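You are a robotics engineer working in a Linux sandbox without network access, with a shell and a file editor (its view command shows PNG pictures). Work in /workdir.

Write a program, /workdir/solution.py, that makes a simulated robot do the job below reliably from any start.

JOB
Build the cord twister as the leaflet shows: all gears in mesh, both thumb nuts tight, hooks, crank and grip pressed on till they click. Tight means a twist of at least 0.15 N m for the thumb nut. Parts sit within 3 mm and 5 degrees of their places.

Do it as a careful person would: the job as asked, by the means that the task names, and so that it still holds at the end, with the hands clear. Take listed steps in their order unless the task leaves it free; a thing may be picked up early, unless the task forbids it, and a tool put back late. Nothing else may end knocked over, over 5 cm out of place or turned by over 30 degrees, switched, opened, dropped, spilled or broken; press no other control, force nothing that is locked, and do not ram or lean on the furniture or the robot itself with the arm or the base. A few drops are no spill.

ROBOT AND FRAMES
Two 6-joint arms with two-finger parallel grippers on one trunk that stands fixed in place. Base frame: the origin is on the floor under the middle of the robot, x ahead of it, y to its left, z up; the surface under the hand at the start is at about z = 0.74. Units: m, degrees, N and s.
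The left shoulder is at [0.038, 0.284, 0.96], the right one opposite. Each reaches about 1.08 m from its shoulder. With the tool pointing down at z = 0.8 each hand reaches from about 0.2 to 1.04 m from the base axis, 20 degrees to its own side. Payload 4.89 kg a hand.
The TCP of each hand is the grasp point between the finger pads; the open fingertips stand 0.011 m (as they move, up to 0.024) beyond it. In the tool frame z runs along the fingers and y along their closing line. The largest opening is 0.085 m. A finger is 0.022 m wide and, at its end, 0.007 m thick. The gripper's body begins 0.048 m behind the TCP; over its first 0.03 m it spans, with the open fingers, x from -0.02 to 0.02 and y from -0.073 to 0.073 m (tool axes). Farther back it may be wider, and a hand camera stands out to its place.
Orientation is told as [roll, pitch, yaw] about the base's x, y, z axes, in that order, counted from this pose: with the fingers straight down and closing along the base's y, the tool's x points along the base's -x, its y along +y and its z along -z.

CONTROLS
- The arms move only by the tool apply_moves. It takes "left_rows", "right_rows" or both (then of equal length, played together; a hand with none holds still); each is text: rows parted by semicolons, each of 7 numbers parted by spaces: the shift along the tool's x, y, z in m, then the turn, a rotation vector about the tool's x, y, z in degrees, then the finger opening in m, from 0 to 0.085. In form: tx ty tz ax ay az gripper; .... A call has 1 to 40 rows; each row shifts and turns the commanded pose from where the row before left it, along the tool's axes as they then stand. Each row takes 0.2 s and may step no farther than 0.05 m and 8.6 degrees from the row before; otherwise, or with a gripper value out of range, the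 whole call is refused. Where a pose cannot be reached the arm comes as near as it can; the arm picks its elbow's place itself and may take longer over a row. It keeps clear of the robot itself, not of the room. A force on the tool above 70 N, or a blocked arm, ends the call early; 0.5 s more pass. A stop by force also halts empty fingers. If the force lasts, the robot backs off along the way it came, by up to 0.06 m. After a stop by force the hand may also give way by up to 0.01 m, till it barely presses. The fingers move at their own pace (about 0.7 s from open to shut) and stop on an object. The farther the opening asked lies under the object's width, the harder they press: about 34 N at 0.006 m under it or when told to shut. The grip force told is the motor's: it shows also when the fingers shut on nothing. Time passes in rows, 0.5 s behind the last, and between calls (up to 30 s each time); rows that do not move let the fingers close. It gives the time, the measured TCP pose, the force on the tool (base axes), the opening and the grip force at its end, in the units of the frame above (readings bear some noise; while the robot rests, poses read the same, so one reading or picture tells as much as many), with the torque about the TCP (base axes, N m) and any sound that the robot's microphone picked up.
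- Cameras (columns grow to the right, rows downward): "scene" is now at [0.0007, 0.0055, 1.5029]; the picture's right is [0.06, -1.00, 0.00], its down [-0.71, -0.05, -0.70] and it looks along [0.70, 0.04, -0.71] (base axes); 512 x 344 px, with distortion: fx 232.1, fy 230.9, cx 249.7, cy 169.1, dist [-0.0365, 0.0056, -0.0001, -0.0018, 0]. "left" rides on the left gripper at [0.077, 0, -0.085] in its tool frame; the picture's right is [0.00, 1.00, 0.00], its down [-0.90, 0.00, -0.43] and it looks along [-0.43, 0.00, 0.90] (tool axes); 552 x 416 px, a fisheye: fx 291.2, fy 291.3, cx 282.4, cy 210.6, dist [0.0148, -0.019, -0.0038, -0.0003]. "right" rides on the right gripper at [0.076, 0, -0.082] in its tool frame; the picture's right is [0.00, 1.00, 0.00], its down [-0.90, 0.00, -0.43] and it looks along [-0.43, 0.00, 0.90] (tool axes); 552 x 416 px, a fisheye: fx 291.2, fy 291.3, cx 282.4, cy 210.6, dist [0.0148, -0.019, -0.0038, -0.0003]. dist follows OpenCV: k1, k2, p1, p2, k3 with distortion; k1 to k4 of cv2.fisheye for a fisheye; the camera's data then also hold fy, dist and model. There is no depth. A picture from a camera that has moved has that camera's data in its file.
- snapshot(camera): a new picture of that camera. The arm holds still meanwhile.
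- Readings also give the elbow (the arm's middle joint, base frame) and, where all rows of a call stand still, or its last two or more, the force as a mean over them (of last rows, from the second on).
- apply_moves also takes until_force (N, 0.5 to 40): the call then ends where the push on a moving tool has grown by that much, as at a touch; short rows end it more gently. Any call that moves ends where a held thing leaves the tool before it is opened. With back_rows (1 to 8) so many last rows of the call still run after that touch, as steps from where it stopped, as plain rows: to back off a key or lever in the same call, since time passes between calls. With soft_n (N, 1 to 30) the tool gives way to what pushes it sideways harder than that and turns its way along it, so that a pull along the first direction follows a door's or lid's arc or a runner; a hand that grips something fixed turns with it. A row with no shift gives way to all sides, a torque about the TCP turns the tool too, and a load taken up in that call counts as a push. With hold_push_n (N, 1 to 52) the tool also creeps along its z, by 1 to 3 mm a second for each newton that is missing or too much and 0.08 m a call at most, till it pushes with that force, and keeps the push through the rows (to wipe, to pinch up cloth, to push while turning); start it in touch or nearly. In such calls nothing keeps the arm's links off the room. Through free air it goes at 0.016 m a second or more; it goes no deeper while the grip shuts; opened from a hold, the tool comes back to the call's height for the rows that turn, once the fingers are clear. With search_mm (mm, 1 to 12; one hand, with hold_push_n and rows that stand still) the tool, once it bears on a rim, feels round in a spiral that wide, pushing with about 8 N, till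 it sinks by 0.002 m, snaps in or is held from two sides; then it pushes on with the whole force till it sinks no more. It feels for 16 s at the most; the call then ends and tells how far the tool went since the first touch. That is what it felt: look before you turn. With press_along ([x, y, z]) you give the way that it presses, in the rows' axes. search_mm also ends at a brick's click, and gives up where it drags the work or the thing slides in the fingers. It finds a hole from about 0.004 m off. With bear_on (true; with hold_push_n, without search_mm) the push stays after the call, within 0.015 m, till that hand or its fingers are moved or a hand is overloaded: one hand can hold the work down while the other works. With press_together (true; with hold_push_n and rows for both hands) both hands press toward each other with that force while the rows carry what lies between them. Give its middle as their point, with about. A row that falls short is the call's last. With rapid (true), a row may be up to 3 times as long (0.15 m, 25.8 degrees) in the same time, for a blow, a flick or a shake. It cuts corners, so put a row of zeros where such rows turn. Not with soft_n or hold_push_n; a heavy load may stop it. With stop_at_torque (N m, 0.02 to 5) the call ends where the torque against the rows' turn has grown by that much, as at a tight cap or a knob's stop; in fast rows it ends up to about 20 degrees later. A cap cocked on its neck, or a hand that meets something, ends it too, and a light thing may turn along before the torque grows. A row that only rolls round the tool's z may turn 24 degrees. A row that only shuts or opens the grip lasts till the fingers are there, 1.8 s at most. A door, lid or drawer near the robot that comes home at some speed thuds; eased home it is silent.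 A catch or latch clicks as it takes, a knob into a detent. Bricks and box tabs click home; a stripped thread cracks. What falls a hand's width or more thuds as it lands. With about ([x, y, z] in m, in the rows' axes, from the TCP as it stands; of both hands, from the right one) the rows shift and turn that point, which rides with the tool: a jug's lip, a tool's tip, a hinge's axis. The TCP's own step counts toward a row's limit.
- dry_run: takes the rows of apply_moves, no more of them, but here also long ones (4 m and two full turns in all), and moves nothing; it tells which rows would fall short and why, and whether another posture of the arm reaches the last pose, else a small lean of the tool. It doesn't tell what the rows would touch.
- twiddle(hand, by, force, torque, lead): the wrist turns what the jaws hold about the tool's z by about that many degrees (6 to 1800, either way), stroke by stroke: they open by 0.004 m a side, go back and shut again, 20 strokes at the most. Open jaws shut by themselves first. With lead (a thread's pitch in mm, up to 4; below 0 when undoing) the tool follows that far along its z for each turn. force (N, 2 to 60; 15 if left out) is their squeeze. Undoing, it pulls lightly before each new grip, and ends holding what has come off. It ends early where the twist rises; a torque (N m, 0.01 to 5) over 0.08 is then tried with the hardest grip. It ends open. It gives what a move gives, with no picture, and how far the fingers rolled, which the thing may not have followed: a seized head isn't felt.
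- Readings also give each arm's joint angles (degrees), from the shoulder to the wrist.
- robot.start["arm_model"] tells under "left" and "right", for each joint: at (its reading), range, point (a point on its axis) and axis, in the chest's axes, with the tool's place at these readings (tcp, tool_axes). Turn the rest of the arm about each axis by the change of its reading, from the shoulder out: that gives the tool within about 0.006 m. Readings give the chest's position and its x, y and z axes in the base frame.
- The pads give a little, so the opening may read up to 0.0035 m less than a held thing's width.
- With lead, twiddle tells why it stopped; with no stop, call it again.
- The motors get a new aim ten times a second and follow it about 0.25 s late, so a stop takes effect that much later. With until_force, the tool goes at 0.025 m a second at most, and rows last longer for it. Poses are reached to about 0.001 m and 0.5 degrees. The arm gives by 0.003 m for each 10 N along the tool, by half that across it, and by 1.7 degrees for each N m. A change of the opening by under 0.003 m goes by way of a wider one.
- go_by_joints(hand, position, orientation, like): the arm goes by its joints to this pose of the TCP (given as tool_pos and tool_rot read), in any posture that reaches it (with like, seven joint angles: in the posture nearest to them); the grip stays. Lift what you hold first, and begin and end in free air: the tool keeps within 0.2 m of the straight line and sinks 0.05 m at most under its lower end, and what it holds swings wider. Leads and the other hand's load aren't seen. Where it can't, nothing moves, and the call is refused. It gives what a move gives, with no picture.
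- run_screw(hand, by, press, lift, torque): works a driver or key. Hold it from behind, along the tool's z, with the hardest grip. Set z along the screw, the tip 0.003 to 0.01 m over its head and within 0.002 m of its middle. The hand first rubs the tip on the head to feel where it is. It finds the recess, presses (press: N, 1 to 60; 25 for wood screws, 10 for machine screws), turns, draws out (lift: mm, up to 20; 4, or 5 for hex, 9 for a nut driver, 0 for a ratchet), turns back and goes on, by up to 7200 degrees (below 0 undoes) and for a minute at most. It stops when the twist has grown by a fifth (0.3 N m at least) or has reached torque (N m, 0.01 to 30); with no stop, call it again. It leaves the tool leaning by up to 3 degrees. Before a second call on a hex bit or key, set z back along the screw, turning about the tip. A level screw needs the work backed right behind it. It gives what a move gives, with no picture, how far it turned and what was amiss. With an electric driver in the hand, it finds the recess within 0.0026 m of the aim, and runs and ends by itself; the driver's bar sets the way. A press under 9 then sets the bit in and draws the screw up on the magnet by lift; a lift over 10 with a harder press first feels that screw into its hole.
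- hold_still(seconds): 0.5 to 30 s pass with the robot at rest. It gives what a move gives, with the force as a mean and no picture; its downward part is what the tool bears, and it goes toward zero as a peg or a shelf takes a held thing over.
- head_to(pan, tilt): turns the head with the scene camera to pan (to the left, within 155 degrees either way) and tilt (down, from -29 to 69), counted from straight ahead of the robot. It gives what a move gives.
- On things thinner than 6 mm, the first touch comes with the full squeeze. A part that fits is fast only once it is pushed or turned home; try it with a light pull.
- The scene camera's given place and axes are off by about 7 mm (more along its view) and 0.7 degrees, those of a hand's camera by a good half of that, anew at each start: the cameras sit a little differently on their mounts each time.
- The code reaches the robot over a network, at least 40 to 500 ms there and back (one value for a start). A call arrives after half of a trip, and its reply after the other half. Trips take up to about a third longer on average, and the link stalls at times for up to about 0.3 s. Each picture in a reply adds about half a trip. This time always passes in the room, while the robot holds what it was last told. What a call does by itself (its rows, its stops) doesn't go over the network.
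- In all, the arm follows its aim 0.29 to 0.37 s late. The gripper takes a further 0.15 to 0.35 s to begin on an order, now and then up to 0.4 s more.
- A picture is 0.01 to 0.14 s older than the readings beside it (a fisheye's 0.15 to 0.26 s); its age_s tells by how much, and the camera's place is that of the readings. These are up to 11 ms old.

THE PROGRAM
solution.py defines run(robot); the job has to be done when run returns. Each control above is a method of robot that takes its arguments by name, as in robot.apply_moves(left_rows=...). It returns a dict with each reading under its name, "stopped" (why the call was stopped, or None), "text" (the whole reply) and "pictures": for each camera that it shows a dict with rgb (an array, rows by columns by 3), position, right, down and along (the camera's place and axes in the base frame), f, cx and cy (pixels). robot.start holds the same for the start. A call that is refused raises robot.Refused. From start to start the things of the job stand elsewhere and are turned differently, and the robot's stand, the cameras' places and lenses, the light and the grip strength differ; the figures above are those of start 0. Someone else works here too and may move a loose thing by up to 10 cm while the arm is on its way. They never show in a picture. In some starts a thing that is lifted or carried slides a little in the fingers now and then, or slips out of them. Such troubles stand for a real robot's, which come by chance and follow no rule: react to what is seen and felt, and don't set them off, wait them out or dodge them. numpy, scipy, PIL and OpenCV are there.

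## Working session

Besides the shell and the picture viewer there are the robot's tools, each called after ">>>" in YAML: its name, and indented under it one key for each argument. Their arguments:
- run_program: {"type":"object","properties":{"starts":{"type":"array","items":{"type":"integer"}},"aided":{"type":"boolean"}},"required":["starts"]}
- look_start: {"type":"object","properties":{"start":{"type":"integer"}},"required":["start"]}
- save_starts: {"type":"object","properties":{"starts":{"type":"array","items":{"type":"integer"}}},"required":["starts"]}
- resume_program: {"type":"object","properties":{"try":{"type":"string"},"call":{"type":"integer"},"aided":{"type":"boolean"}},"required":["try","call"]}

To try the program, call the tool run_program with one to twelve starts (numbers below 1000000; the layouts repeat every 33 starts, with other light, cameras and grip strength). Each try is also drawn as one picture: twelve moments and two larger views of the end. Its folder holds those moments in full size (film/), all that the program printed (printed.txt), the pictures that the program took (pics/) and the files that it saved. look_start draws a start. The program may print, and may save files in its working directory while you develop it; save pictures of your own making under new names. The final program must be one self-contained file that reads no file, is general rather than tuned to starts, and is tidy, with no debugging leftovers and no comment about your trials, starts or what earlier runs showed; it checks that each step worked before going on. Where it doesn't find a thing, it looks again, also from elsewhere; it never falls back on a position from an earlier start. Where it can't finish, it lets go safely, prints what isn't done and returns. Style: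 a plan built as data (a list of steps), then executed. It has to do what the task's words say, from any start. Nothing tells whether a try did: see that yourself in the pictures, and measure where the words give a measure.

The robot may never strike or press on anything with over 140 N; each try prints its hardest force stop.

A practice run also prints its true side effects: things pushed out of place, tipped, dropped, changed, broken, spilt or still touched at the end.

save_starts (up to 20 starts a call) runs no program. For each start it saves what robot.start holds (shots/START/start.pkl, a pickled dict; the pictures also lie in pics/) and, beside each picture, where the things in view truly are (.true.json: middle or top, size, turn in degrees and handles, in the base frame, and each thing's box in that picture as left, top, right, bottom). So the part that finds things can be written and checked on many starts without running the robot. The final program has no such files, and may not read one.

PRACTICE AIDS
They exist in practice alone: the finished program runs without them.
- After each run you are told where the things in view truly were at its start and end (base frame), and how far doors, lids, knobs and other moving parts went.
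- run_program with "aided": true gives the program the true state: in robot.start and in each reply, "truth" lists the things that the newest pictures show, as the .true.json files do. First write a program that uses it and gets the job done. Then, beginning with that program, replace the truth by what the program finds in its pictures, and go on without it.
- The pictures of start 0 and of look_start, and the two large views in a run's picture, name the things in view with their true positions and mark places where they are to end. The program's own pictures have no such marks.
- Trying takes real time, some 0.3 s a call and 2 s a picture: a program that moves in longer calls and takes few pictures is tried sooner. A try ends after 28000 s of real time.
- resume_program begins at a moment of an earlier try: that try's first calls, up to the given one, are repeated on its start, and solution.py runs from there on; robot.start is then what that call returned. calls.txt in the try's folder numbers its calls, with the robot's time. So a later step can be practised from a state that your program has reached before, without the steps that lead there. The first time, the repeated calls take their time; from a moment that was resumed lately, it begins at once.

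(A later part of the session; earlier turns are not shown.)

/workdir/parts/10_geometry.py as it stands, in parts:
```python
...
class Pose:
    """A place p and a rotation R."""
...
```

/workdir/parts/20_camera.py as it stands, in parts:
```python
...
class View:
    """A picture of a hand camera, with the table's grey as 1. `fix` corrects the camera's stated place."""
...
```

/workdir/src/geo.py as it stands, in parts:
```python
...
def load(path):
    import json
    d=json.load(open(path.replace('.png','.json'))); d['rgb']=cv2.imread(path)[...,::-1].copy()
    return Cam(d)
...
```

```bash
cd /workdir && ls -la . parts tmp runs && cat parts/00_head.py parts/10_geometry.py parts/15_parts.py
```

```text
.:
total 64
drwxr-xr-x  9 agent agent  4096 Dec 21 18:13 .
drwxr-xr-x 22 root  root   4096 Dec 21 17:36 ..
drwxr-xr-x  2 agent agent  4096 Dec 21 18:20 parts
drwxr-xr-x  2 agent agent  4096 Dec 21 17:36 pics
drwxr-xr-x 16 agent agent  4096 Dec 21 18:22 runs
drwxr-xr-x 22 agent agent  4096 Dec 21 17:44 shots
-rw-r--r--  1 agent agent 27004 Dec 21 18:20 solution.py
drwxr-xr-x  2 agent agent  4096 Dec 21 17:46 src
drwxr-xr-x  3 agent agent  4096 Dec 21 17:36 start0
drwxr-xr-x  2 agent agent  4096 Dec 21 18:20 tmp

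parts:
total 48
drwxr-xr-x 2 agent agent 4096 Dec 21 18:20 .
drwxr-xr-x 9 agent agent 4096 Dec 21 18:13 ..
-rw-r--r-- 1 agent agent  283 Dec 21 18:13 00_head.py
-rw-r--r-- 1 agent agent 2006 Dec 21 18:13 10_geometry.py
-rw-r--r-- 1 agent agent 5400 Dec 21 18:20 15_parts.py
-rw-r--r-- 1 agent agent 6627 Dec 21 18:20 20_camera.py
-rw-r--r-- 1 agent agent 5233 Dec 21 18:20 30_fit.py
-rw-r--r-- 1 agent agent 5747 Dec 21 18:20 40_arm.py

runs:
total 64
drwxr-xr-x 16 agent agent 4096 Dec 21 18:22 .
drwxr-xr-x  9 agent agent 4096 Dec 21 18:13 ..
drwxr-xr-x  3 agent agent 4096 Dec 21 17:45 002_start1
drwxr-xr-x  4 agent agent 4096 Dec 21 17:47 003_start0
drwxr-xr-x  4 agent agent 4096 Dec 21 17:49 004_start0
drwxr-xr-x  4 agent agent 4096 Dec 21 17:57 005_start0
drwxr-xr-x  4 agent agent 4096 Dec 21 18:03 006_start0
drwxr-xr-x  4 agent agent 4096 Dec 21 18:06 007_start0
drwxr-xr-x  4 agent agent 4096 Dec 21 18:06 007_start1
drwxr-xr-x  4 agent agent 4096 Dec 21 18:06 007_start3
drwxr-xr-x  4 agent agent 4096 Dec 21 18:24 008_start0
drwxr-xr-x  4 agent agent 4096 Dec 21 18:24 008_start12
drwxr-xr-x  4 agent agent 4096 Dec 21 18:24 008_start2
drwxr-xr-x  4 agent agent 4096 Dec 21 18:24 008_start4
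drwxr-xr-x  4 agent agent 4096 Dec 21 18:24 008_start6
drwxr-xr-x  4 agent agent 4096 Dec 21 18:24 008_start9

tmp:
total 5376
drwxr-xr-x 2 agent agent    4096 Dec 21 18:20 .
drwxr-xr-x 9 agent agent    4096 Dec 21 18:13 ..
-rw-r--r-- 1 agent agent    3141 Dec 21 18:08 cal1.py
-rw-r--r-- 1 agent agent    4203 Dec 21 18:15 dims.py
-rw-r--r-- 1 agent agent     256 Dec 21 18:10 lay.py
-rw-r--r-- 1 agent agent 1886756 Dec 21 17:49 leaflet.png
-rw-r--r-- 1 agent agent 1703678 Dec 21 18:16 m.png
-rw-r--r-- 1 agent agent 1859327 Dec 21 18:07 m2.png
-rw-r--r-- 1 agent agent     683 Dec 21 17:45 mont.py
-rw-r--r-- 1 agent agent     489 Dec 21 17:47 x1.py
-rw-r--r-- 1 agent agent    1634 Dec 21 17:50 x2.py
-rw-r--r-- 1 agent agent    1934 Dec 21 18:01 x3.py
-rw-r--r-- 1 agent agent    1141 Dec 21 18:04 x4.py
-rw-r--r-- 1 agent agent    1708 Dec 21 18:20 x5.py
-rw-r--r-- 1 agent agent     272 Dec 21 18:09 x_right0.npy
"""Builds the cord twister: finds the parts with the hand cameras, then works through the leaflet's steps."""

import math
from dataclasses import dataclass, field

import cv2
import numpy as np
from scipy.optimize import least_squares
from scipy.spatial.transform import Rotation


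# ------------------------------------------------------------------ geometry

MM = 0.001
UP = np.array([0.0, 0.0, 1.0])
TOOL_DOWN = np.diag([-1.0, 1.0, -1.0])


def turn(vector):
    """Rotation matrix of a rotation vector given in degrees."""
    return cv2.Rodrigues(np.radians(np.asarray(vector, float)))[0]


def turn_vector(matrix):
    return Rotation.from_matrix(matrix).as_rotvec(degrees=True)


def wrap(angle, period=360.0):
    return (angle + period / 2) % period - period / 2


def bearing(vector):
    return math.degrees(math.atan2(vector[1], vector[0]))


def gap(a, b):
    """Distance between two points, seen from above."""
    return math.hypot(a[0] - b[0], a[1] - b[1])


class Pose:
    """A place p and a rotation R."""

    def __init__(self, p=(0, 0, 0), R=None):
        self.p = np.array(p, float)
        self.R = np.eye(3) if R is None else R

    @staticmethod
    def flat(x, y, z, yaw=0.0):
        return Pose((x, y, z), turn((0, 0, yaw)))

    def __matmul__(self, other):
        return Pose(self(other.p), self.R @ other.R)

    def __call__(self, points):
        return np.asarray(points, float) @ self.R.T + self.p

    def inverse(self):
        return Pose(-self.R.T @ self.p, self.R.T)

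    def shifted(self, shift):
        return Pose(self.p + shift, self.R)

    def raised(self, height):
        return self.shifted(UP * height)

    def nudged(self, step):
        """Shifted by step[:3] (mm) and turned in place by step[3:] (degrees), in the outer axes."""
        return Pose(self.p + step[:3] * MM, turn(step[3:]) @ self.R)

    @property
    def yaw(self):
        return bearing(self.R[:, 0])

    @property
    def tilt(self):
        return math.degrees(math.acos(np.clip(self.R[2, 2], -1, 1)))


def tool_axes(yaw, lean=0.0):
    """Tool pointing down, turned by yaw, with its fingers swung away from the camera by lean."""
    return turn((0, 0, yaw)) @ turn((0, -lean, 0)) @ TOOL_DOWN


def tool_yaw(R):
    return bearing(np.cross(R[:, 1], UP))


# ------------------------------------------------------------------ the kit (sizes in mm)

def drum(*profile, at=(0, 0)):
    """Convex turned solid from (radius, height) pairs."""
    angle = np.linspace(0, 2 * np.pi, 40, endpoint=False)
    return np.vstack([np.c_[at[0] + r * np.cos(angle), at[1] + r * np.sin(angle), np.full(40, z)]
                      for r, z in profile]) * MM


def block(xs, ys, zs):
    return np.array([(x, y, z) for x in xs for y in ys for z in zs], float) * MM


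def gear(teeth, spigot):
    pitch = 1.5 * teeth
    tooth = np.vstack([block([pitch + r], (-w, w), (0, 7.5)) for r, w in ((-4.7, 1.8), (-0.4, 2.0), (2.6, 0.7))])
    solids = [drum((pitch - 3.7, 0), (pitch - 3.7, 7.5)), drum((7.9, 7.5), (7.9, 21.5), (6.7, 22.7))]
    solids += [tooth @ turn((0, 0, 360 * k / teeth)).T for k in range(teeth)]
    return solids + [drum((3.2, 22.7), (3.2, 29.2), (2.4, 30))] * spigot


def straight_edge(start, end, z):
    """Samples (point, normal) of a level edge that has its material on the left."""
    start, end = np.array(start, float), np.array(end, float)
    length = np.linalg.norm(end - start)
    along = (end - start) / length
    return [((*(start + along * s), z), (along[1], -along[0], 0)) for s in np.arange(1.5, length - 1, 2.0)]


def round_edge(centre, radius, z, side, span=(0, 360)):
    """Samples of a level arc with the material inside (side 1) or outside (side -1)."""
    count = int(radius * math.radians(span[1] - span[0]) / 1.3) + 2
    return [((centre[0] + radius * math.cos(a), centre[1] + radius * math.sin(a), z),
             (side * math.cos(a), side * math.sin(a), 0)) for a in np.radians(np.linspace(*span, count, endpoint=False))]


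def edge_table(samples):
    points, normals = (np.array(column, float) for column in zip(*samples))
    return points * MM, normals


def rectangle_edges(a, b, z, way):
    corners = [(a, b), (-a, b), (-a, -b), (a, -b)][::way]
    return [s for k in range(4) for s in straight_edge(corners[k - 1], corners[k], z)]


BASE_HALF = (140 * MM, 70 * MM)
SHEET_HEIGHT = 21.5 * MM
CROSS = 33.0
IDLER_PIN = (CROSS, 0)
HOOK_PINS = [(CROSS - 36, 0), (CROSS + 36, 0), (CROSS, 36), (CROSS, -36)]
LARGE_PIN = (CROSS - 81, 0)
PINS = [IDLER_PIN, *HOOK_PINS, LARGE_PIN]
STUDS = [(-108, 0), (108, 0)]


def plate_edges(bar=16.0, arm=15.0):
    samples = []
    for s in (1, -1):
        for a, b in (((113, bar), (CROSS + arm + 3, bar)), ((CROSS + arm, bar + 3), (CROSS + arm, 40)),
                     ((CROSS - arm, 40), (CROSS - arm, bar + 3)), ((CROSS - arm - 3, bar), (-113, bar))):
            samples += straight_edge(*[(x, s * y) for x, y in (a, b)][::s], 8)
        samples += straight_edge((s * 121, -s * 7), (s * 121, s * 7), 8)
    for holes, radius in ((PINS, 8.5), (STUDS, 3.6)):
        samples += [s for hole in holes for s in round_edge(hole, radius, 8, -1)]
    return edge_table(samples)


@dataclass(eq=False)
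class Kind:
    """What a part looks like and how it is held. Its origin is the middle of its underside."""
    name: str
    tint: str
    radius: float
    height: float
    solids: list = None
    edges: tuple = None
    period: float = 0.0
    grip_width: float = 0.0
    tip_height: float = 0.0


IDLER = Kind("idler gear", "red", 20.6 * MM, 22.7 * MM, gear(12, False), None, 30, 16 * MM, 10 * MM)
HOOK_GEAR = Kind("hook gear", "yellow", 20.6 * MM, 30 * MM, gear(12, True), None, 30, 16 * MM, 10 * MM)
LARGE_GEAR = Kind("large gear", "blue", 29.6 * MM, 30 * MM, gear(18, True), None, 20, 16 * MM, 10 * MM)
SPACER = Kind("spacer", "dark", 8 * MM, 9.5 * MM, [drum((7.9, 0), (7.9, 9.5))], None, 0, 16 * MM, 2 * MM)
NUT = Kind("thumb nut", "dark", 13 * MM, 14 * MM, [drum((12.8, 5), (12.8, 13.5)), drum((7.5, 0), (7.5, 5))],
           None, 0, 26 * MM, 4 * MM)
HOOK = Kind("cord hook", "white", 10.5 * MM, 37 * MM, [drum((10.5, 13.5))], None, 0, 21 * MM, 3 * MM)
CRANK = Kind("crank", "green", 32 * MM, 20 * MM,
             [drum((10.2, 0), (10.2, 12)), np.vstack([drum((6.5, 0), (6.5, 12), at=(x, 0)) for x in (0, 25)])],
             None, 360, 21 * MM, 2.5 * MM)
GRIP = Kind("crank grip", "red", 8 * MM, 27.2 * MM, [drum((6.3, 0), (8, 8), (8, 21.4), (5.2, 27.2))],
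            None, 0, 16 * MM, 7 * MM)
PLATE = Kind("cross plate", "pale", 122 * MM, 8 * MM, None, plate_edges(), 360, 32 * MM, 1.5 * MM)
BASE = Kind("base", "wood", 157 * MM, 32 * MM, None,
            edge_table(rectangle_edges(130, 62, 0, -1) + rectangle_edges(139.6, 69.7, -1.2, 1)), 360)
SMALL_KINDS = [IDLER, HOOK_GEAR, LARGE_GEAR, SPACER, NUT, HOOK, CRANK, GRIP]


def finger_length(width):
    """How far the fingertips stand beyond the TCP at an opening."""
    return float(np.interp(width, (0, 0.015, 0.026, 0.04, 0.06, 0.085), (0.024, 0.0243, 0.0238, 0.0224, 0.0187, 0.011)))


def gripper_solids(width):
    """The fingers and the gripper's body in the tool's axes."""
    w, tip = width / 2 / MM, finger_length(width) / MM
    solids = [block((-38, 38), (-45, 45), (-60, -75)), block((-20, 20), (-73, 73), (-48, -75))]
    for s in (1, -1):
        knuckle = block((-15, 15), (s * w, s * (w + 25)), (tip - 36, tip - 52))
        solids += [block((-11, 11), (s * w, s * (w + 7.5)), (tip, tip - 38)),
                   np.vstack([block((-8, 8), (s * (w + 6), s * (w + 10)), [tip - 8]), knuckle]),
                   np.vstack([knuckle, block((-20, 20), (s * 8, s * 70), [-60])])]
    return solids
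```

```bash
cd /workdir && cat parts/20_camera.py parts/30_fit.py parts/40_arm.py tmp/x5.py
```

```text
# ------------------------------------------------------------------ pictures

TINTS = {
    "yellow": lambda r, g, b, total: 2.5 * (np.minimum(r, g) - b) / total,
    "red": lambda r, g, b, total: 2.0 * (r - np.maximum(g, b)) / total,
    "blue": lambda r, g, b, total: 2.5 * (b - r) / total,
    "green": lambda r, g, b, total: 3.0 * (g - np.maximum(r, b)) / total,
    "wood": lambda r, g, b, total: 4.5 * (r - b) / total,
    "dark": lambda r, g, b, total: -np.log(np.maximum(np.maximum(r, g), b) + 0.08),
    "white": lambda r, g, b, total: 1.6 * np.log(0.5 * (g + b) + 0.08),
    "pale": lambda r, g, b, total: 1.6 * np.log(0.5 * (r + g) + 0.08) + 2.0 * (r - b) / total,
}


class View:
    """A picture of a hand camera, with the table's grey as 1. `fix` corrects the camera's stated place."""

    def __init__(self, picture, fix, grey, tool, width):
        self.rgb = (picture["rgb"] / grey).astype(np.float32)
        self.tints = {}
        axes = np.array([picture["right"], picture["down"], picture["along"]], float).T
        self.stated = Pose(picture["position"], Rotation.from_matrix(axes).as_matrix())
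        self.focus = np.array([picture["f"], picture["fy"]])
        self.centre = np.array([picture["cx"], picture["cy"]])
        self.dist = np.array(picture["dist"], float)
        self.tool, self.width = tool, width
        self.correct(fix)

    def correct(self, fix):
        self.fix, self.eye, self.open = fix, self.stated @ Pose().nudged(fix), None

    def shows(self, pixels, behind=()):
        """Which pixels lie in the picture, clear of the gripper and of the solids named."""
        if self.open is None:
            rows, columns = np.indices(self.rgb.shape[:2])
            inside = np.hypot(columns - self.centre[0], rows - self.centre[1]) < 1.0 * self.focus[0]
            self.open = np.pad(inside[4:-4, 4:-4], 4).astype(np.uint8)
            self.blank(self.open, [self.tool(solid) for solid in gripper_solids(self.width)])
        mask = self.blank(self.open.copy(), behind) if len(behind) else self.open
        k = np.clip(np.round(pixels), 0, np.array(mask.shape[::-1]) - 1).astype(int)
        return mask[k[..., 1], k[..., 0]] > 0

    def blank(self, mask, solids):
        for solid in solids:
            between = (solid[:, None] + solid[None]).reshape(-1, 3) / 2 if len(solid) <= 16 else solid
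            hull = cv2.convexHull(np.round(self.project(between)).astype(np.int32))
            cv2.fillConvexPoly(mask, hull, 0)
            cv2.polylines(mask, [hull], True, 0, 4)
        return mask

    def tint(self, name):
        """How much each pixel looks like the named material."""
        if name not in self.tints:
            r, g, b = cv2.split(cv2.GaussianBlur(self.rgb, (0, 0), 0.6))
            self.tints[name] = TINTS[name](r, g, b, r + g + b + 0.25)
        return self.tints[name]

    def bulge(self, angle):
        k, a = self.dist, angle * angle
        return 1 + a * (k[0] + a * (k[1] + a * (k[2] + a * k[3])))

    def project(self, points):
        q = (np.asarray(points, float) - self.eye.p) @ self.eye.R
        radius = np.hypot(q[..., 0], q[..., 1]) + 1e-12
        angle = np.minimum(np.arctan2(radius, q[..., 2]), 1.45)
        return q[..., :2] * (angle * self.bulge(angle) / radius)[..., None] * self.focus + self.centre

    def rays(self, pixels):
        q = (np.asarray(pixels, float) - self.centre) / self.focus
        radius = np.hypot(q[..., 0], q[..., 1]) + 1e-12
        angle = radius
        for _ in range(6):
            angle = radius / self.bulge(angle)
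        ray = np.concatenate([q * (np.sin(angle) / radius)[..., None], np.cos(angle)[..., None]], -1)
        return ray @ self.eye.R.T

    def at_height(self, pixels, z):
        ray = self.rays(pixels)
        return self.eye.p + ray * ((z - self.eye.p[2]) / np.minimum(ray[..., 2], -1e-3))[..., None]


def sample(image, pixels):
    pixels = np.asarray(pixels, np.float32)
    return cv2.remap(image, pixels[..., 0], pixels[..., 1], cv2.INTER_CUBIC, borderMode=cv2.BORDER_REPLICATE)


def silhouette(view, solids, pose):
    """Points (in the thing's own axes) on the outline of a union of convex solids, and the outline's normals."""
    spots, hulls = [], []
    for solid in solids:
        pixels = view.project(pose(solid))
        order = cv2.convexHull(pixels.astype(np.float32), clockwise=False, returnPoints=False)[:, 0]
        order = np.append(order, order[0])
        hull, corners = pixels[order], solid[order]
        sides = np.diff(hull, axis=0)
        length = np.hypot(sides[:, 0], sides[:, 1]) + 1e-9
        run = np.append(0, np.cumsum(length))
        at = np.linspace(0, run[-1], int(np.clip(run[-1] / 1.3, 4, 400)), endpoint=False)
        k = np.searchsorted(run, at, side="right") - 1
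        share = ((at - run[k]) / length[k])[:, None]
        spots.append((corners[k] + share * (corners[k + 1] - corners[k]), hull[k] + share * sides[k],
                      np.c_[sides[k, 1], -sides[k, 0]] / length[k, None]))
        hulls.append(hull)
    points, pixels, normals = (np.concatenate(column) for column in zip(*spots))
    corner = np.floor(pixels.min(0)) - 5
    size = ((np.ceil(pixels.max(0)) + 5 - corner) * 3).astype(int)
    cover = np.zeros((size[1], size[0]), np.uint8)
    for hull in hulls:
        cv2.fillConvexPoly(cover, np.round((hull - corner) * 48).astype(np.int32), 1, shift=4)
    free = np.ones(len(points), bool)
    for out in (0.8, 1.6, 2.4):
        k = np.round((pixels + out * normals - corner) * 3).astype(int)
        free &= cover[k[:, 1], k[:, 0]] == 0
    return points[free], normals[free]


def find_edges(view, tint, pixels, normals, reach):
    """Along each normal, where the tint falls most steeply: the offsets (px) and the drops there."""
    steps = np.arange(-reach - 2, reach + 2.01, 0.25)
    line = pixels[:, None] + normals[:, None] * steps[None, :, None]
    level, colour = sample(view.tint(tint), line), sample(view.rgb, line)
    drop = level[:, :-8] - level[:, 8:]
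    change = np.linalg.norm(colour[:, 1:-7] - colour[:, 7:-1], axis=2)
    steps, row = steps[4:-4], np.arange(len(pixels))
    k = np.clip(np.argmax(drop * np.exp(-0.5 * (steps / reach) ** 2), 1), 1, len(steps) - 2)
    strength = drop[row, k]
    for _ in range(4):
        k = np.clip(k + (change[row, k + 1] > change[row, k]) - (change[row, k - 1] > change[row, k]), 1, len(steps) - 2)
    before, peak, after = change[row, k - 1], change[row, k], change[row, k + 1]
    bend = np.minimum(before - 2 * peak + after, -1e-6)
    return steps[k] + 0.25 * np.clip(0.5 * (before - after) / bend, -1, 1), strength


# ------------------------------------------------------------------ fitting shapes to pictures

EDGE_DROP = 0.09
ON_TABLE = np.diag([20.0, 20, 0, 0, 0, 20])


def outline(view, kind, pose, behind=()):
    """The visible edge points of a thing: in its own axes, as pixels, and their normals in the picture."""
    if kind.solids:
        points, normals = silhouette(view, kind.solids, pose)
        pixels = view.project(pose(points))
    else:
        points, outward = kind.edges
        if kind is BASE:
            side_shows = ((pose.inverse()(view.eye.p) - points) * outward).sum(1) > -5 * MM
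            keep = (points[:, 2] == 0) | ~side_shows
            points, outward = points[keep], outward[keep]
        pixels = view.project(pose(points))
        along = view.project(pose(points + 0.1 * MM * np.cross(UP, outward))) - pixels
        normals = np.c_[-along[:, 1], along[:, 0]] / (np.linalg.norm(along, axis=1)[:, None] + 1e-12)
    seen = view.shows(pixels, behind)
    return points[seen], pixels[seen], normals[seen]


def match_edges(view, kind, pose, reach, behind=()):
    """Edge points of the model, the picture's edges next to them, their normals, and which of those are real."""
    points, pixels, normals = outline(view, kind, pose, behind)
    if not len(points):
        return points, pixels, normals, np.zeros(0, bool)
    offset, drop = find_edges(view, kind.tint, pixels, normals, reach)
    return points, pixels + normals * offset[:, None], normals, drop > EDGE_DROP


def misfit(view, pose, match):
    points, pixels, normals, real = match
    return ((view.project(pose(points)) - pixels) * normals).sum(1)


def agreement(view, kind, pose, behind=()):
    """The share of the outline that lies on an edge of the right material."""
    match = match_edges(view, kind, pose, 2, behind)
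    if len(match[0]) < 10:
        return 0.0
    return float(np.mean(match[3] & (np.abs(misfit(view, pose, match)) < 1.0)))


def robust_steps(residuals, x, scale):
    """Gauss-Newton steps that discount outliers. x counts in units of its expected spread."""
    for _ in range(3):
        r = residuals(x)
        slope = np.array([(residuals(x + 1e-3 * e) - r) / 1e-3 for e in np.eye(len(x))]).T
        weight = 1 / (1 + (r / scale) ** 2)
        x = x - np.linalg.solve(slope.T @ (slope * weight[:, None]) + np.eye(len(x)), slope.T @ (weight * r) + x)
    return x


def refine(view, kind, guess, freedom, reaches=(3, 2, 2), behind=()):
    """Fits a pose to the edges. The columns of `freedom` are the ways (mm, degrees) in which it may be off."""
    x = np.zeros(freedom.shape[1])
    for reach in reaches:
        match = match_edges(view, kind, guess.nudged(freedom @ x), reach, behind)
        x = robust_steps(lambda y: misfit(view, guess.nudged(freedom @ y), match)[match[3]], x, 0.25 * reach)
    pose = guess.nudged(freedom @ x)
    return pose, agreement(view, kind, pose, behind)


def contrast(view, kind, pose, shifts, behind=()):
    """For each shift in the picture, how much more the inside of the outline has the thing's tint than the outside."""
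    _, pixels, normals = outline(view, kind, pose, behind)
    if len(pixels) < 10:
        return np.full(len(shifts), -1.0)
    stride = len(pixels) // 150 + 1
    at, normals = pixels[None, ::stride] + shifts[:, None], normals[::stride] * 1.5
    tint = view.tint(kind.tint)
    return np.clip(sample(tint, at - normals) - sample(tint, at + normals), -0.4, 0.4).mean(1)


def locate(view, kind, guess, radius, turns=None):
    """Finds an upright thing within `radius` of a guess, at the guess's height."""
    if turns is None:
        turns = np.arange(0, kind.period, 4 if kind.period < 360 else 10) if kind.period else [0]
    middle = guess.p + UP * min(kind.height / 2, 8 * MM)
    span = radius * view.focus[0] / np.linalg.norm(middle - view.eye.p)
    grid = np.linspace(-span, span, int(np.clip(span, 2, 20)) * 2 + 1)
    shifts = np.stack(np.meshgrid(grid, grid), -1).reshape(-1, 2)
    poses = [guess.nudged(np.array([0, 0, 0, 0, 0, angle])) for angle in turns]
    scores = np.array([contrast(view, kind, pose, shifts) for pose in poses])
    best, shift = np.unravel_index(np.argmax(scores), scores.shape)
    moved = view.at_height(view.project(middle) + shifts[shift], middle[2]) - middle
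    return refine(view, kind, poses[best].shifted(moved), ON_TABLE, (4, 3, 2))


def calibrate(views, base):
    """Fits the camera's mounting error and the base's pose to pictures taken from several sides."""
    spread = np.array([5.0, 5, 8, 0.6, 0.6, 0.6])
    freedom = np.diag([20.0, 20, 2, 0, 0, 10])
    x = np.zeros(12)
    x[:6] = views[0].fix / spread

    def apply(y):
        for view in views:
            view.correct(y[:6] * spread)
        return base.nudged(freedom @ y[6:])

    def residuals(y):
        pose = apply(y)
        return np.concatenate([misfit(v, pose, m)[m[3]] for v, m in zip(views, matches)])

    for reach in (16, 12, 8, 5, 3, 2, 2):
        pose = apply(x)
        matches = [match_edges(view, BASE, pose, reach) for view in views]
        x = robust_steps(residuals, x, 0.25 * reach)
    pose = apply(x)
    return x[:6] * spread, pose, min(agreement(view, BASE, pose) for view in views)


# ------------------------------------------------------------------ the arms

WIDE = 0.085
FAST, SLOW = 0.045, 0.004


@dataclass
class Leg:
    """A straight piece of a path: its end, the opening, the longest row, and rows of rest behind it."""
    pose: Pose
    width: float = None
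    step: float = FAST
    rest: int = 0


class Arm:
    """One arm with its hand and camera. It keeps track of the commanded pose, the `aim`."""

    def __init__(self, robot, hand):
        self.robot, self.hand = robot, hand
        self.side = 1 if hand == "left" else -1
        self.note(robot.start)
        self.aim, self.opening = self.tool, WIDE
        self.fix, self.grey = np.zeros(6), np.full(3, 110.0)
        model = robot.start["arm_model"][hand]
        point, axis = np.array(model["point"]), np.array(model["axis"])
        in_plane = lambda v: np.linalg.norm(v - axis[1] * (v @ axis[1]))
        self.shoulder = point[0] + robot.start["chest position"]
        self.span = in_plane(point[3] - point[1]) + in_plane(point[4] - point[3])
        self.wrist_offset = (point[6] - point[0]) @ axis[1]
        self.wrist_link = np.linalg.norm(point[6] - point[5])
        self.hand_length = np.linalg.norm(point[6] - model["tcp"])

    def note(self, reply):
        self.reply = reply
        angles = Rotation.from_euler("xyz", reply[self.hand + "_tool_rot"], degrees=True)
        self.tool = Pose(reply[self.hand + "_tool_pos"], angles.as_matrix() @ TOOL_DOWN)
        self.width = reply[self.hand + "_width"]
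        self.force = np.array(reply[self.hand + "_force"])
        return reply

    def azimuth(self, pose):
        """The direction in which the arm points when the tool has this pose."""
        wrist = pose.p - pose.R[:, 2] * self.hand_length - self.shoulder
        return bearing(wrist) - math.degrees(math.asin(np.clip(self.wrist_offset / math.hypot(*wrist[:2]), -1, 1)))

    def twist(self, pose):
        """The last joint's angle, near enough."""
        return wrap(tool_yaw(pose.R) - self.azimuth(pose))

    def spare_reach(self, pose):
        """How much farther the arm could stretch at this pose."""
        angle = math.radians(self.azimuth(pose))
        across = np.array([-math.sin(angle), math.cos(angle), 0])
        link = np.cross(pose.R[:, 2], across)
        joint = pose.p - pose.R[:, 2] * self.hand_length - link / np.linalg.norm(link) * self.wrist_link - self.shoulder
        return self.span - np.linalg.norm(joint - across * (joint @ across))

    def reaches(self, pose, spare=0.01):
        return self.spare_reach(pose) > spare and abs(self.twist(pose)) < 168

    def drawn_in(self, pose):
        """The pose, moved toward the shoulder till it is in reach."""
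        while self.spare_reach(pose) < 0.015:
            inward = (self.shoulder - pose.p) * (1, 1, 0)
            pose = pose.shifted(0.005 * inward / np.linalg.norm(inward))
        return pose

    def rows_for(self, leg, start, opening):
        """Rows along a leg, each with the pose that it ends at. The wrist turns the way that its joint allows."""
        yaws = [self.azimuth(pose) + self.twist(pose) for pose in (start, leg.pose)]
        leans = [turn((0, 0, -yaw)) @ pose.R for yaw, pose in zip(yaws, (start, leg.pose))]
        swing = turn_vector(leans[1] @ leans[0].T)
        angle = abs(yaws[1] - yaws[0]) + np.linalg.norm(swing)
        count = max(1, math.ceil(max(np.linalg.norm(leg.pose.p - start.p) / leg.step, angle / 8.4)))
        rows, last = [], start
        for share in [*(np.arange(1, count + 1) / count), *[1.0] * leg.rest]:
            pose = Pose(start.p + share * (leg.pose.p - start.p),
                        turn((0, 0, yaws[0] + share * (yaws[1] - yaws[0]))) @ turn(share * swing) @ leans[0])
            step = last.inverse() @ pose
            rows.append(("%.6f %.6f %.6f %.4f %.4f %.4f %.4f" % (*step.p, *turn_vector(step.R), opening), pose))
            last = pose
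        return rows

    def move(self, *legs, **options):
        """Runs along the legs. Returns whether the arm got to their end without a stop."""
        rows, pose = [], self.aim
        for leg in legs:
            self.opening = self.opening if leg.width is None else leg.width
            rows += self.rows_for(leg, pose, self.opening)
            pose = leg.pose
        for first in range(0, len(rows), 40):
            batch = rows[first:first + 40]
            self.note(self.robot.apply_moves(**{self.hand + "_rows": ";".join(text for text, _ in batch)}, **options))
            if self.reply["stopped"]:
                self.aim = self.nearest_on([self.aim] + [pose for _, pose in batch])
                return False
            self.aim = batch[-1][1]
        return True

    def nearest_on(self, path):
        """The pose on a path that is nearest to where the tool stands."""
        poses = [Pose(a.p + share * (b.p - a.p), turn(share * turn_vector(b.R @ a.R.T)) @ a.R)
                 for a, b in zip(path, path[1:]) for share in np.linspace(0, 1, 21)]
        return min(poses, key=lambda pose: np.linalg.norm(pose.p - self.tool.p) + 0.03 * np.linalg.norm(pose.R - self.tool.R))

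    def set_aim(self, pose):
        """Commands a nearby pose outright, after a call that has shifted the aim by itself."""
        angles = Rotation.from_matrix(pose.R @ TOOL_DOWN).as_euler("xyz", degrees=True)
        self.note(self.robot.go_by_joints(hand=self.hand, position=pose.p.tolist(), orientation=angles.tolist(),
                                          like=self.reply[self.hand + "_joint angles"]))
        self.aim = pose

    def look(self):
        picture = self.robot.snapshot(camera=self.hand)["pictures"][self.hand]
        return View(picture, self.fix, self.grey, self.tool, self.width)


import pickle
def run(robot):
    arms={h:Arm(robot,h) for h in ('left','right')}; log=[]
    def snap(a,tag):
        pic=robot.snapshot(camera=a.hand)['pictures'][a.hand]; log.append(dict(tag=tag,hand=a.hand,pic=pic,tool=(a.tool.p,a.tool.R),aim=(a.aim.p,a.aim.R),width=a.width,stopped=a.reply['stopped']))
    park=lambda a:a.move(Leg(Pose((0.55,a.side*0.5,1.0),tool_axes(0))))
    park(arms['right'])
    b=[t for t in robot.start['truth'] if t['name']=='twister base'][0]
    pl=[t for t in robot.start['truth'] if t['name']=='cross plate'][0]
    for h,ys in (('left',(0.42,0.12)),('right',(-0.5,-0.18))):
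        a=arms[h]
        for x,y,lean in ((0.68,ys[0],0),(0.86,ys[0],15),(0.86,ys[1],15),(0.68,ys[1],0)):
            a.move(Leg(a.drawn_in(Pose((x,y,1.0),tool_axes(0,lean))),rest=2)); snap(a,'survey')
        c=np.array(b['centre']); az=a.azimuth(Pose(c,tool_axes(0)))
        for yaw,lean,d in ((-110,0,0.2),(-45,25,0.2),(0,0,0.17),(45,-10,0.24),(110,10,0.2)):
            R=tool_axes(az+yaw,lean); eye=np.array([0.077,0,-0.085]); ax=np.array([-0.25,0,0.968])
            a.move(Leg(a.drawn_in(Pose(c-R@(eye+ax*d),R)),rest=2)); snap(a,'cal')
        if h=='left':
            c=np.array(pl['centre'])
            for yaw,lean,d in ((-80,0,0.17),(0,25,0.17),(0,0,0.17),(80,0,0.17)):
                R=tool_axes(yaw,lean); a.move(Leg(a.drawn_in(Pose(c-R@(eye+ax*d),R)),rest=2)); snap(a,'plate')
        a.move(Leg(a.drawn_in(a.aim.raised(0.05)))); park(a)
    a.move(Leg(a.aim,0.02,rest=5)); snap(a,'narrow')
    t=a.reply['time_s']; a.set_aim(a.aim.shifted([0.002,0,0])); print(a.reply['time_s']-t,a.tool.p-a.aim.p)
    pickle.dump(dict(log=log,truth=robot.start['truth']),open('log.pkl','wb'))
```

View /workdir/start0/pics/000_scene.png

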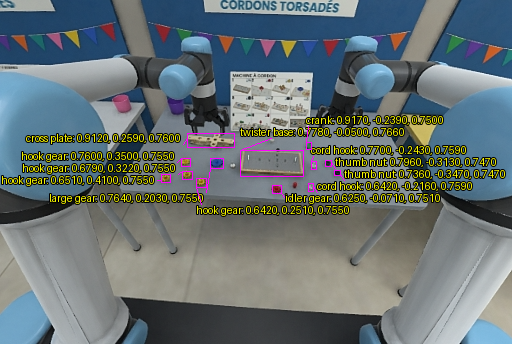

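View /workdir/tmp/leaflet.png

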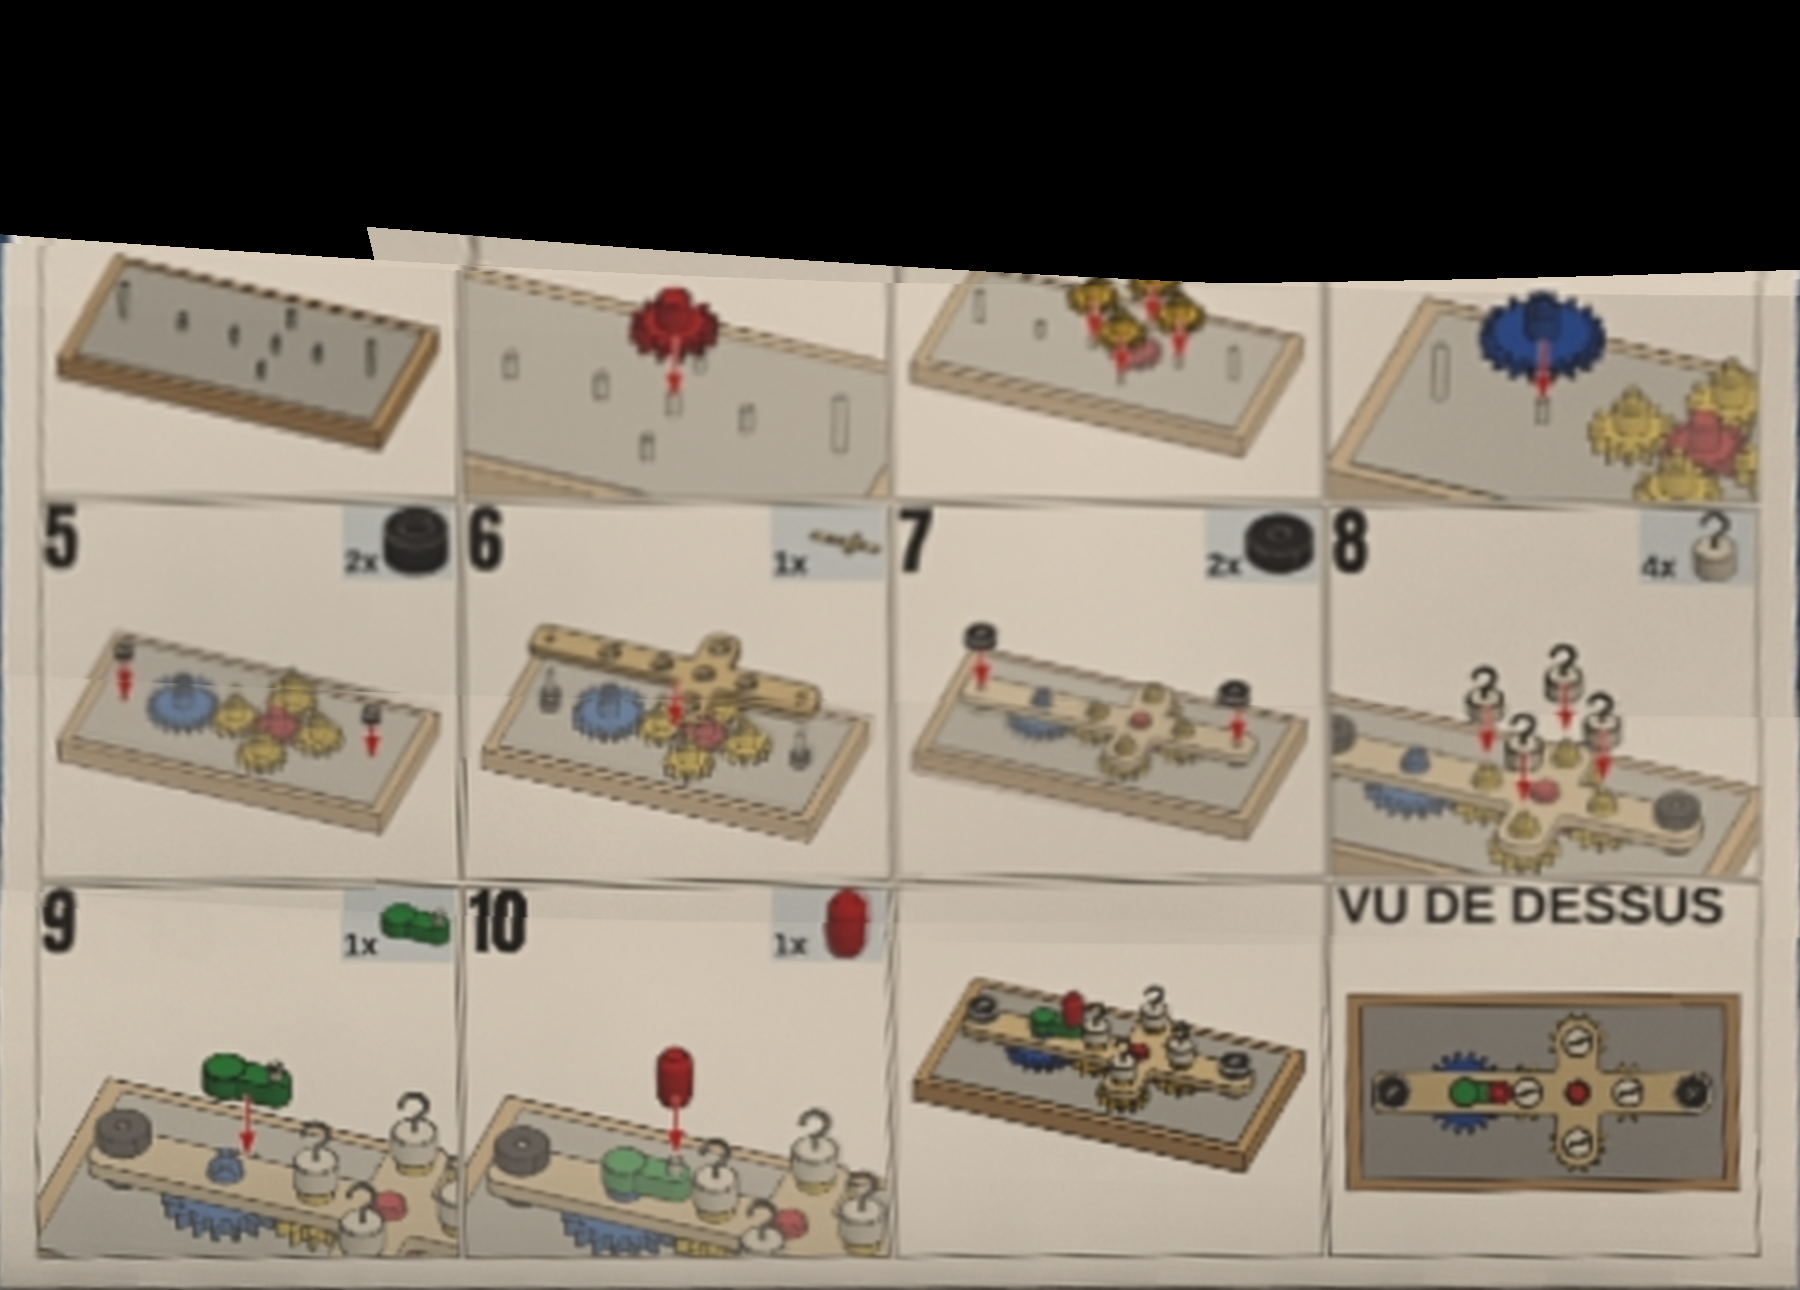

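```bash
cd /workdir && cat tmp/mont.py tmp/lay.py && cat > tmp/lib.py <<'E'
import glob,pickle,sys
src=''.join(open(f).read() for f in sorted(glob.glob('/workdir/parts/*.py')))
exec(compile(src,'parts','exec'))
sys.path.insert(0,'/workdir/tmp')
def load8(s):
    d=pickle.load(open(f'/workdir/runs/008_start{s}/log.pkl','rb')); return d['log'],d['truth']
def mkview(e,fix=None,grey=None):
    return View(e['pic'],np.zeros(6) if fix is None else fix,np.full(3,110.) if grey is None else grey,Pose(*e['tool']),e['width'])
def sheet(ims,out,cols=3,scale=1.0):
    ims=[cv2.resize(i,None,fx=scale,fy=scale,interpolation=cv2.INTER_CUBIC) if scale!=1 else i for i in ims]
    h=max(i.shape[0] for i in ims); w=max(i.shape[1] for i in ims)
    rows=(len(ims)+cols-1)//cols; o=np.zeros((rows*h,cols*w,3),np.uint8)
    for k,i in enumerate(ims):
        if i.ndim==2: i=np.dstack([i]*3)
        o[k//cols*h:k//cols*h+i.shape[0],k%cols*w:k%cols*w+i.shape[1]]=i
    cv2.imwrite(out,o[...,::-1])
E
cat > tmp/a1.py <<'E'
exec(open('/workdir/tmp/lib.py').read())
log,truth=load8(4)
print([(e['tag'],e['hand'],e['stopped']) for e in log])
for t in truth: print(t)
sheet([e['pic']['rgb'][::-1,::-1] for e in log if e['tag']=='survey'],'/workdir/tmp/m.png',4,0.9)
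E
python3 tmp/a1.py
```

```text
import sys,cv2,numpy as np
def mont(files,out,cols=3,scale=1.0,crop=None):
    ims=[]
    for f in files:
        im=cv2.imread(f) if isinstance(f,str) else f
        if crop: im=im[crop[1]:crop[3],crop[0]:crop[2]]
        im=cv2.resize(im,None,fx=scale,fy=scale,interpolation=cv2.INTER_CUBIC)
        ims.append(im)
    h=max(i.shape[0] for i in ims); w=max(i.shape[1] for i in ims)
    rows=(len(ims)+cols-1)//cols
    M=np.zeros((rows*h,cols*w,3),np.uint8)
    for k,i in enumerate(ims):
        M[k//cols*h:k//cols*h+i.shape[0],k%cols*w:k%cols*w+i.shape[1]]=i
    cv2.imwrite(out,M)
if __name__=='__main__':
    mont(sys.argv[4:],sys.argv[1],int(sys.argv[2]),float(sys.argv[3]))
import json,numpy as np
def layout(s):
    th={}
    for c in ['scene','left','right']:
        for t in json.load(open(f'/workdir/shots/{s}/pics/000_{c}.true.json'))['things']:
            th[(t['name'],tuple(t['centre']))]=t
    return list(th.values())
[('survey', 'left', None), ('survey', 'left', None), ('survey', 'left', None), ('survey', 'left', None), ('cal', 'left', None), ('cal', 'left', None), ('cal', 'left', None), ('cal', 'left', None), ('cal', 'left', None), ('plate', 'left', None), ('plate', 'left', None), ('plate', 'left', None), ('plate', 'left', None), ('survey', 'right', None), ('survey', 'right', None), ('survey', 'right', None), ('survey', 'right', None), ('cal', 'right', None), ('cal', 'right', None), ('cal', 'right', None), ('cal', 'right', None), ('cal', 'right', None), ('narrow', 'right', None)]
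{'name': 'twister base', 'centre': [0.833, -0.176, 0.766], 'size': [0.28, 0.14, 0.053], 'yaw': -7.0, 'tilt': 0, 'foot_top_z': [0.74, 0.793]}
{'name': 'idler gear', 'centre': [0.72, 0.14, 0.751], 'size': [0.041, 0.041, 0.023], 'yaw': 137.0, 'tilt': 0, 'foot_top_z': [0.74, 0.763]}
{'name': 'large gear', 'centre': [0.907, 0.048, 0.755], 'size': [0.059, 0.058, 0.03], 'yaw': -4.0, 'tilt': 0, 'foot_top_z': [0.74, 0.77]}
{'name': 'hook gear', 'centre': [0.586, 0.224, 0.755], 'size': [0.041, 0.041, 0.03], 'yaw': -36.0, 'tilt': 0, 'foot_top_z': [0.74, 0.77]}
{'name': 'hook gear', 'centre': [0.691, 0.294, 0.755], 'size': [0.041, 0.041, 0.03], 'yaw': 36.0, 'tilt': 0, 'foot_top_z': [0.74, 0.77]}
{'name': 'hook gear', 'centre': [1.017, 0.101, 0.755], 'size': [0.041, 0.041, 0.03], 'yaw': -94.0, 'tilt': 0, 'foot_top_z': [0.74, 0.77]}
{'name': 'hook gear', 'centre': [0.686, 0.032, 0.755], 'size': [0.041, 0.041, 0.03], 'yaw': 103.0, 'tilt': 0, 'foot_top_z': [0.74, 0.77]}
{'name': 'spacer', 'centre': [0.673, -0.471, 0.745], 'size': [0.016, 0.016, 0.01], 'yaw': -130.0, 'tilt': 0, 'foot_top_z': [0.74, 0.749]}
{'name': 'spacer', 'centre': [0.683, -0.03, 0.745], 'size': [0.016, 0.016, 0.01], 'yaw': -117.0, 'tilt': 0, 'foot_top_z': [0.74, 0.749]}
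{'name': 'cross plate', 'centre': [0.848, 0.221, 0.76], 'size': [0.242, 0.104, 0.008], 'yaw': -95.0, 'tilt': 0, 'foot_top_z': [0.756, 0.764]}
{'name': 'thumb nut', 'centre': [0.634, -0.158, 0.747], 'size': [0.026, 0.026, 0.014], 'yaw': -78.0, 'tilt': 0, 'foot_top_z': [0.74, 0.754]}
{'name': 'thumb nut', 'centre': [0.749, -0.346, 0.747], 'size': [0.026, 0.026, 0.014], 'yaw': 121.0, 'tilt': 0, 'foot_top_z': [0.74, 0.754]}
{'name': 'cord hook', 'centre': [0.865, -0.36, 0.759], 'size': [0.021, 0.021, 0.037], 'yaw': 176.0, 'tilt': 0, 'foot_top_z': [0.74, 0.777]}
{'name': 'cord hook', 'centre': [0.93, -0.345, 0.759], 'size': [0.021, 0.021, 0.037], 'yaw': 34.0, 'tilt': 0, 'foot_top_z': [0.74, 0.777]}
{'name': 'cord hook', 'centre': [0.69, -0.32, 0.759], 'size': [0.021, 0.021, 0.037], 'yaw': 55.0, 'tilt': 0, 'foot_top_z': [0.74, 0.777]}
{'name': 'cord hook', 'centre': [0.719, -0.471, 0.759], 'size': [0.021, 0.021, 0.037], 'yaw': -4.0, 'tilt': 0, 'foot_top_z': [0.74, 0.777]}
```

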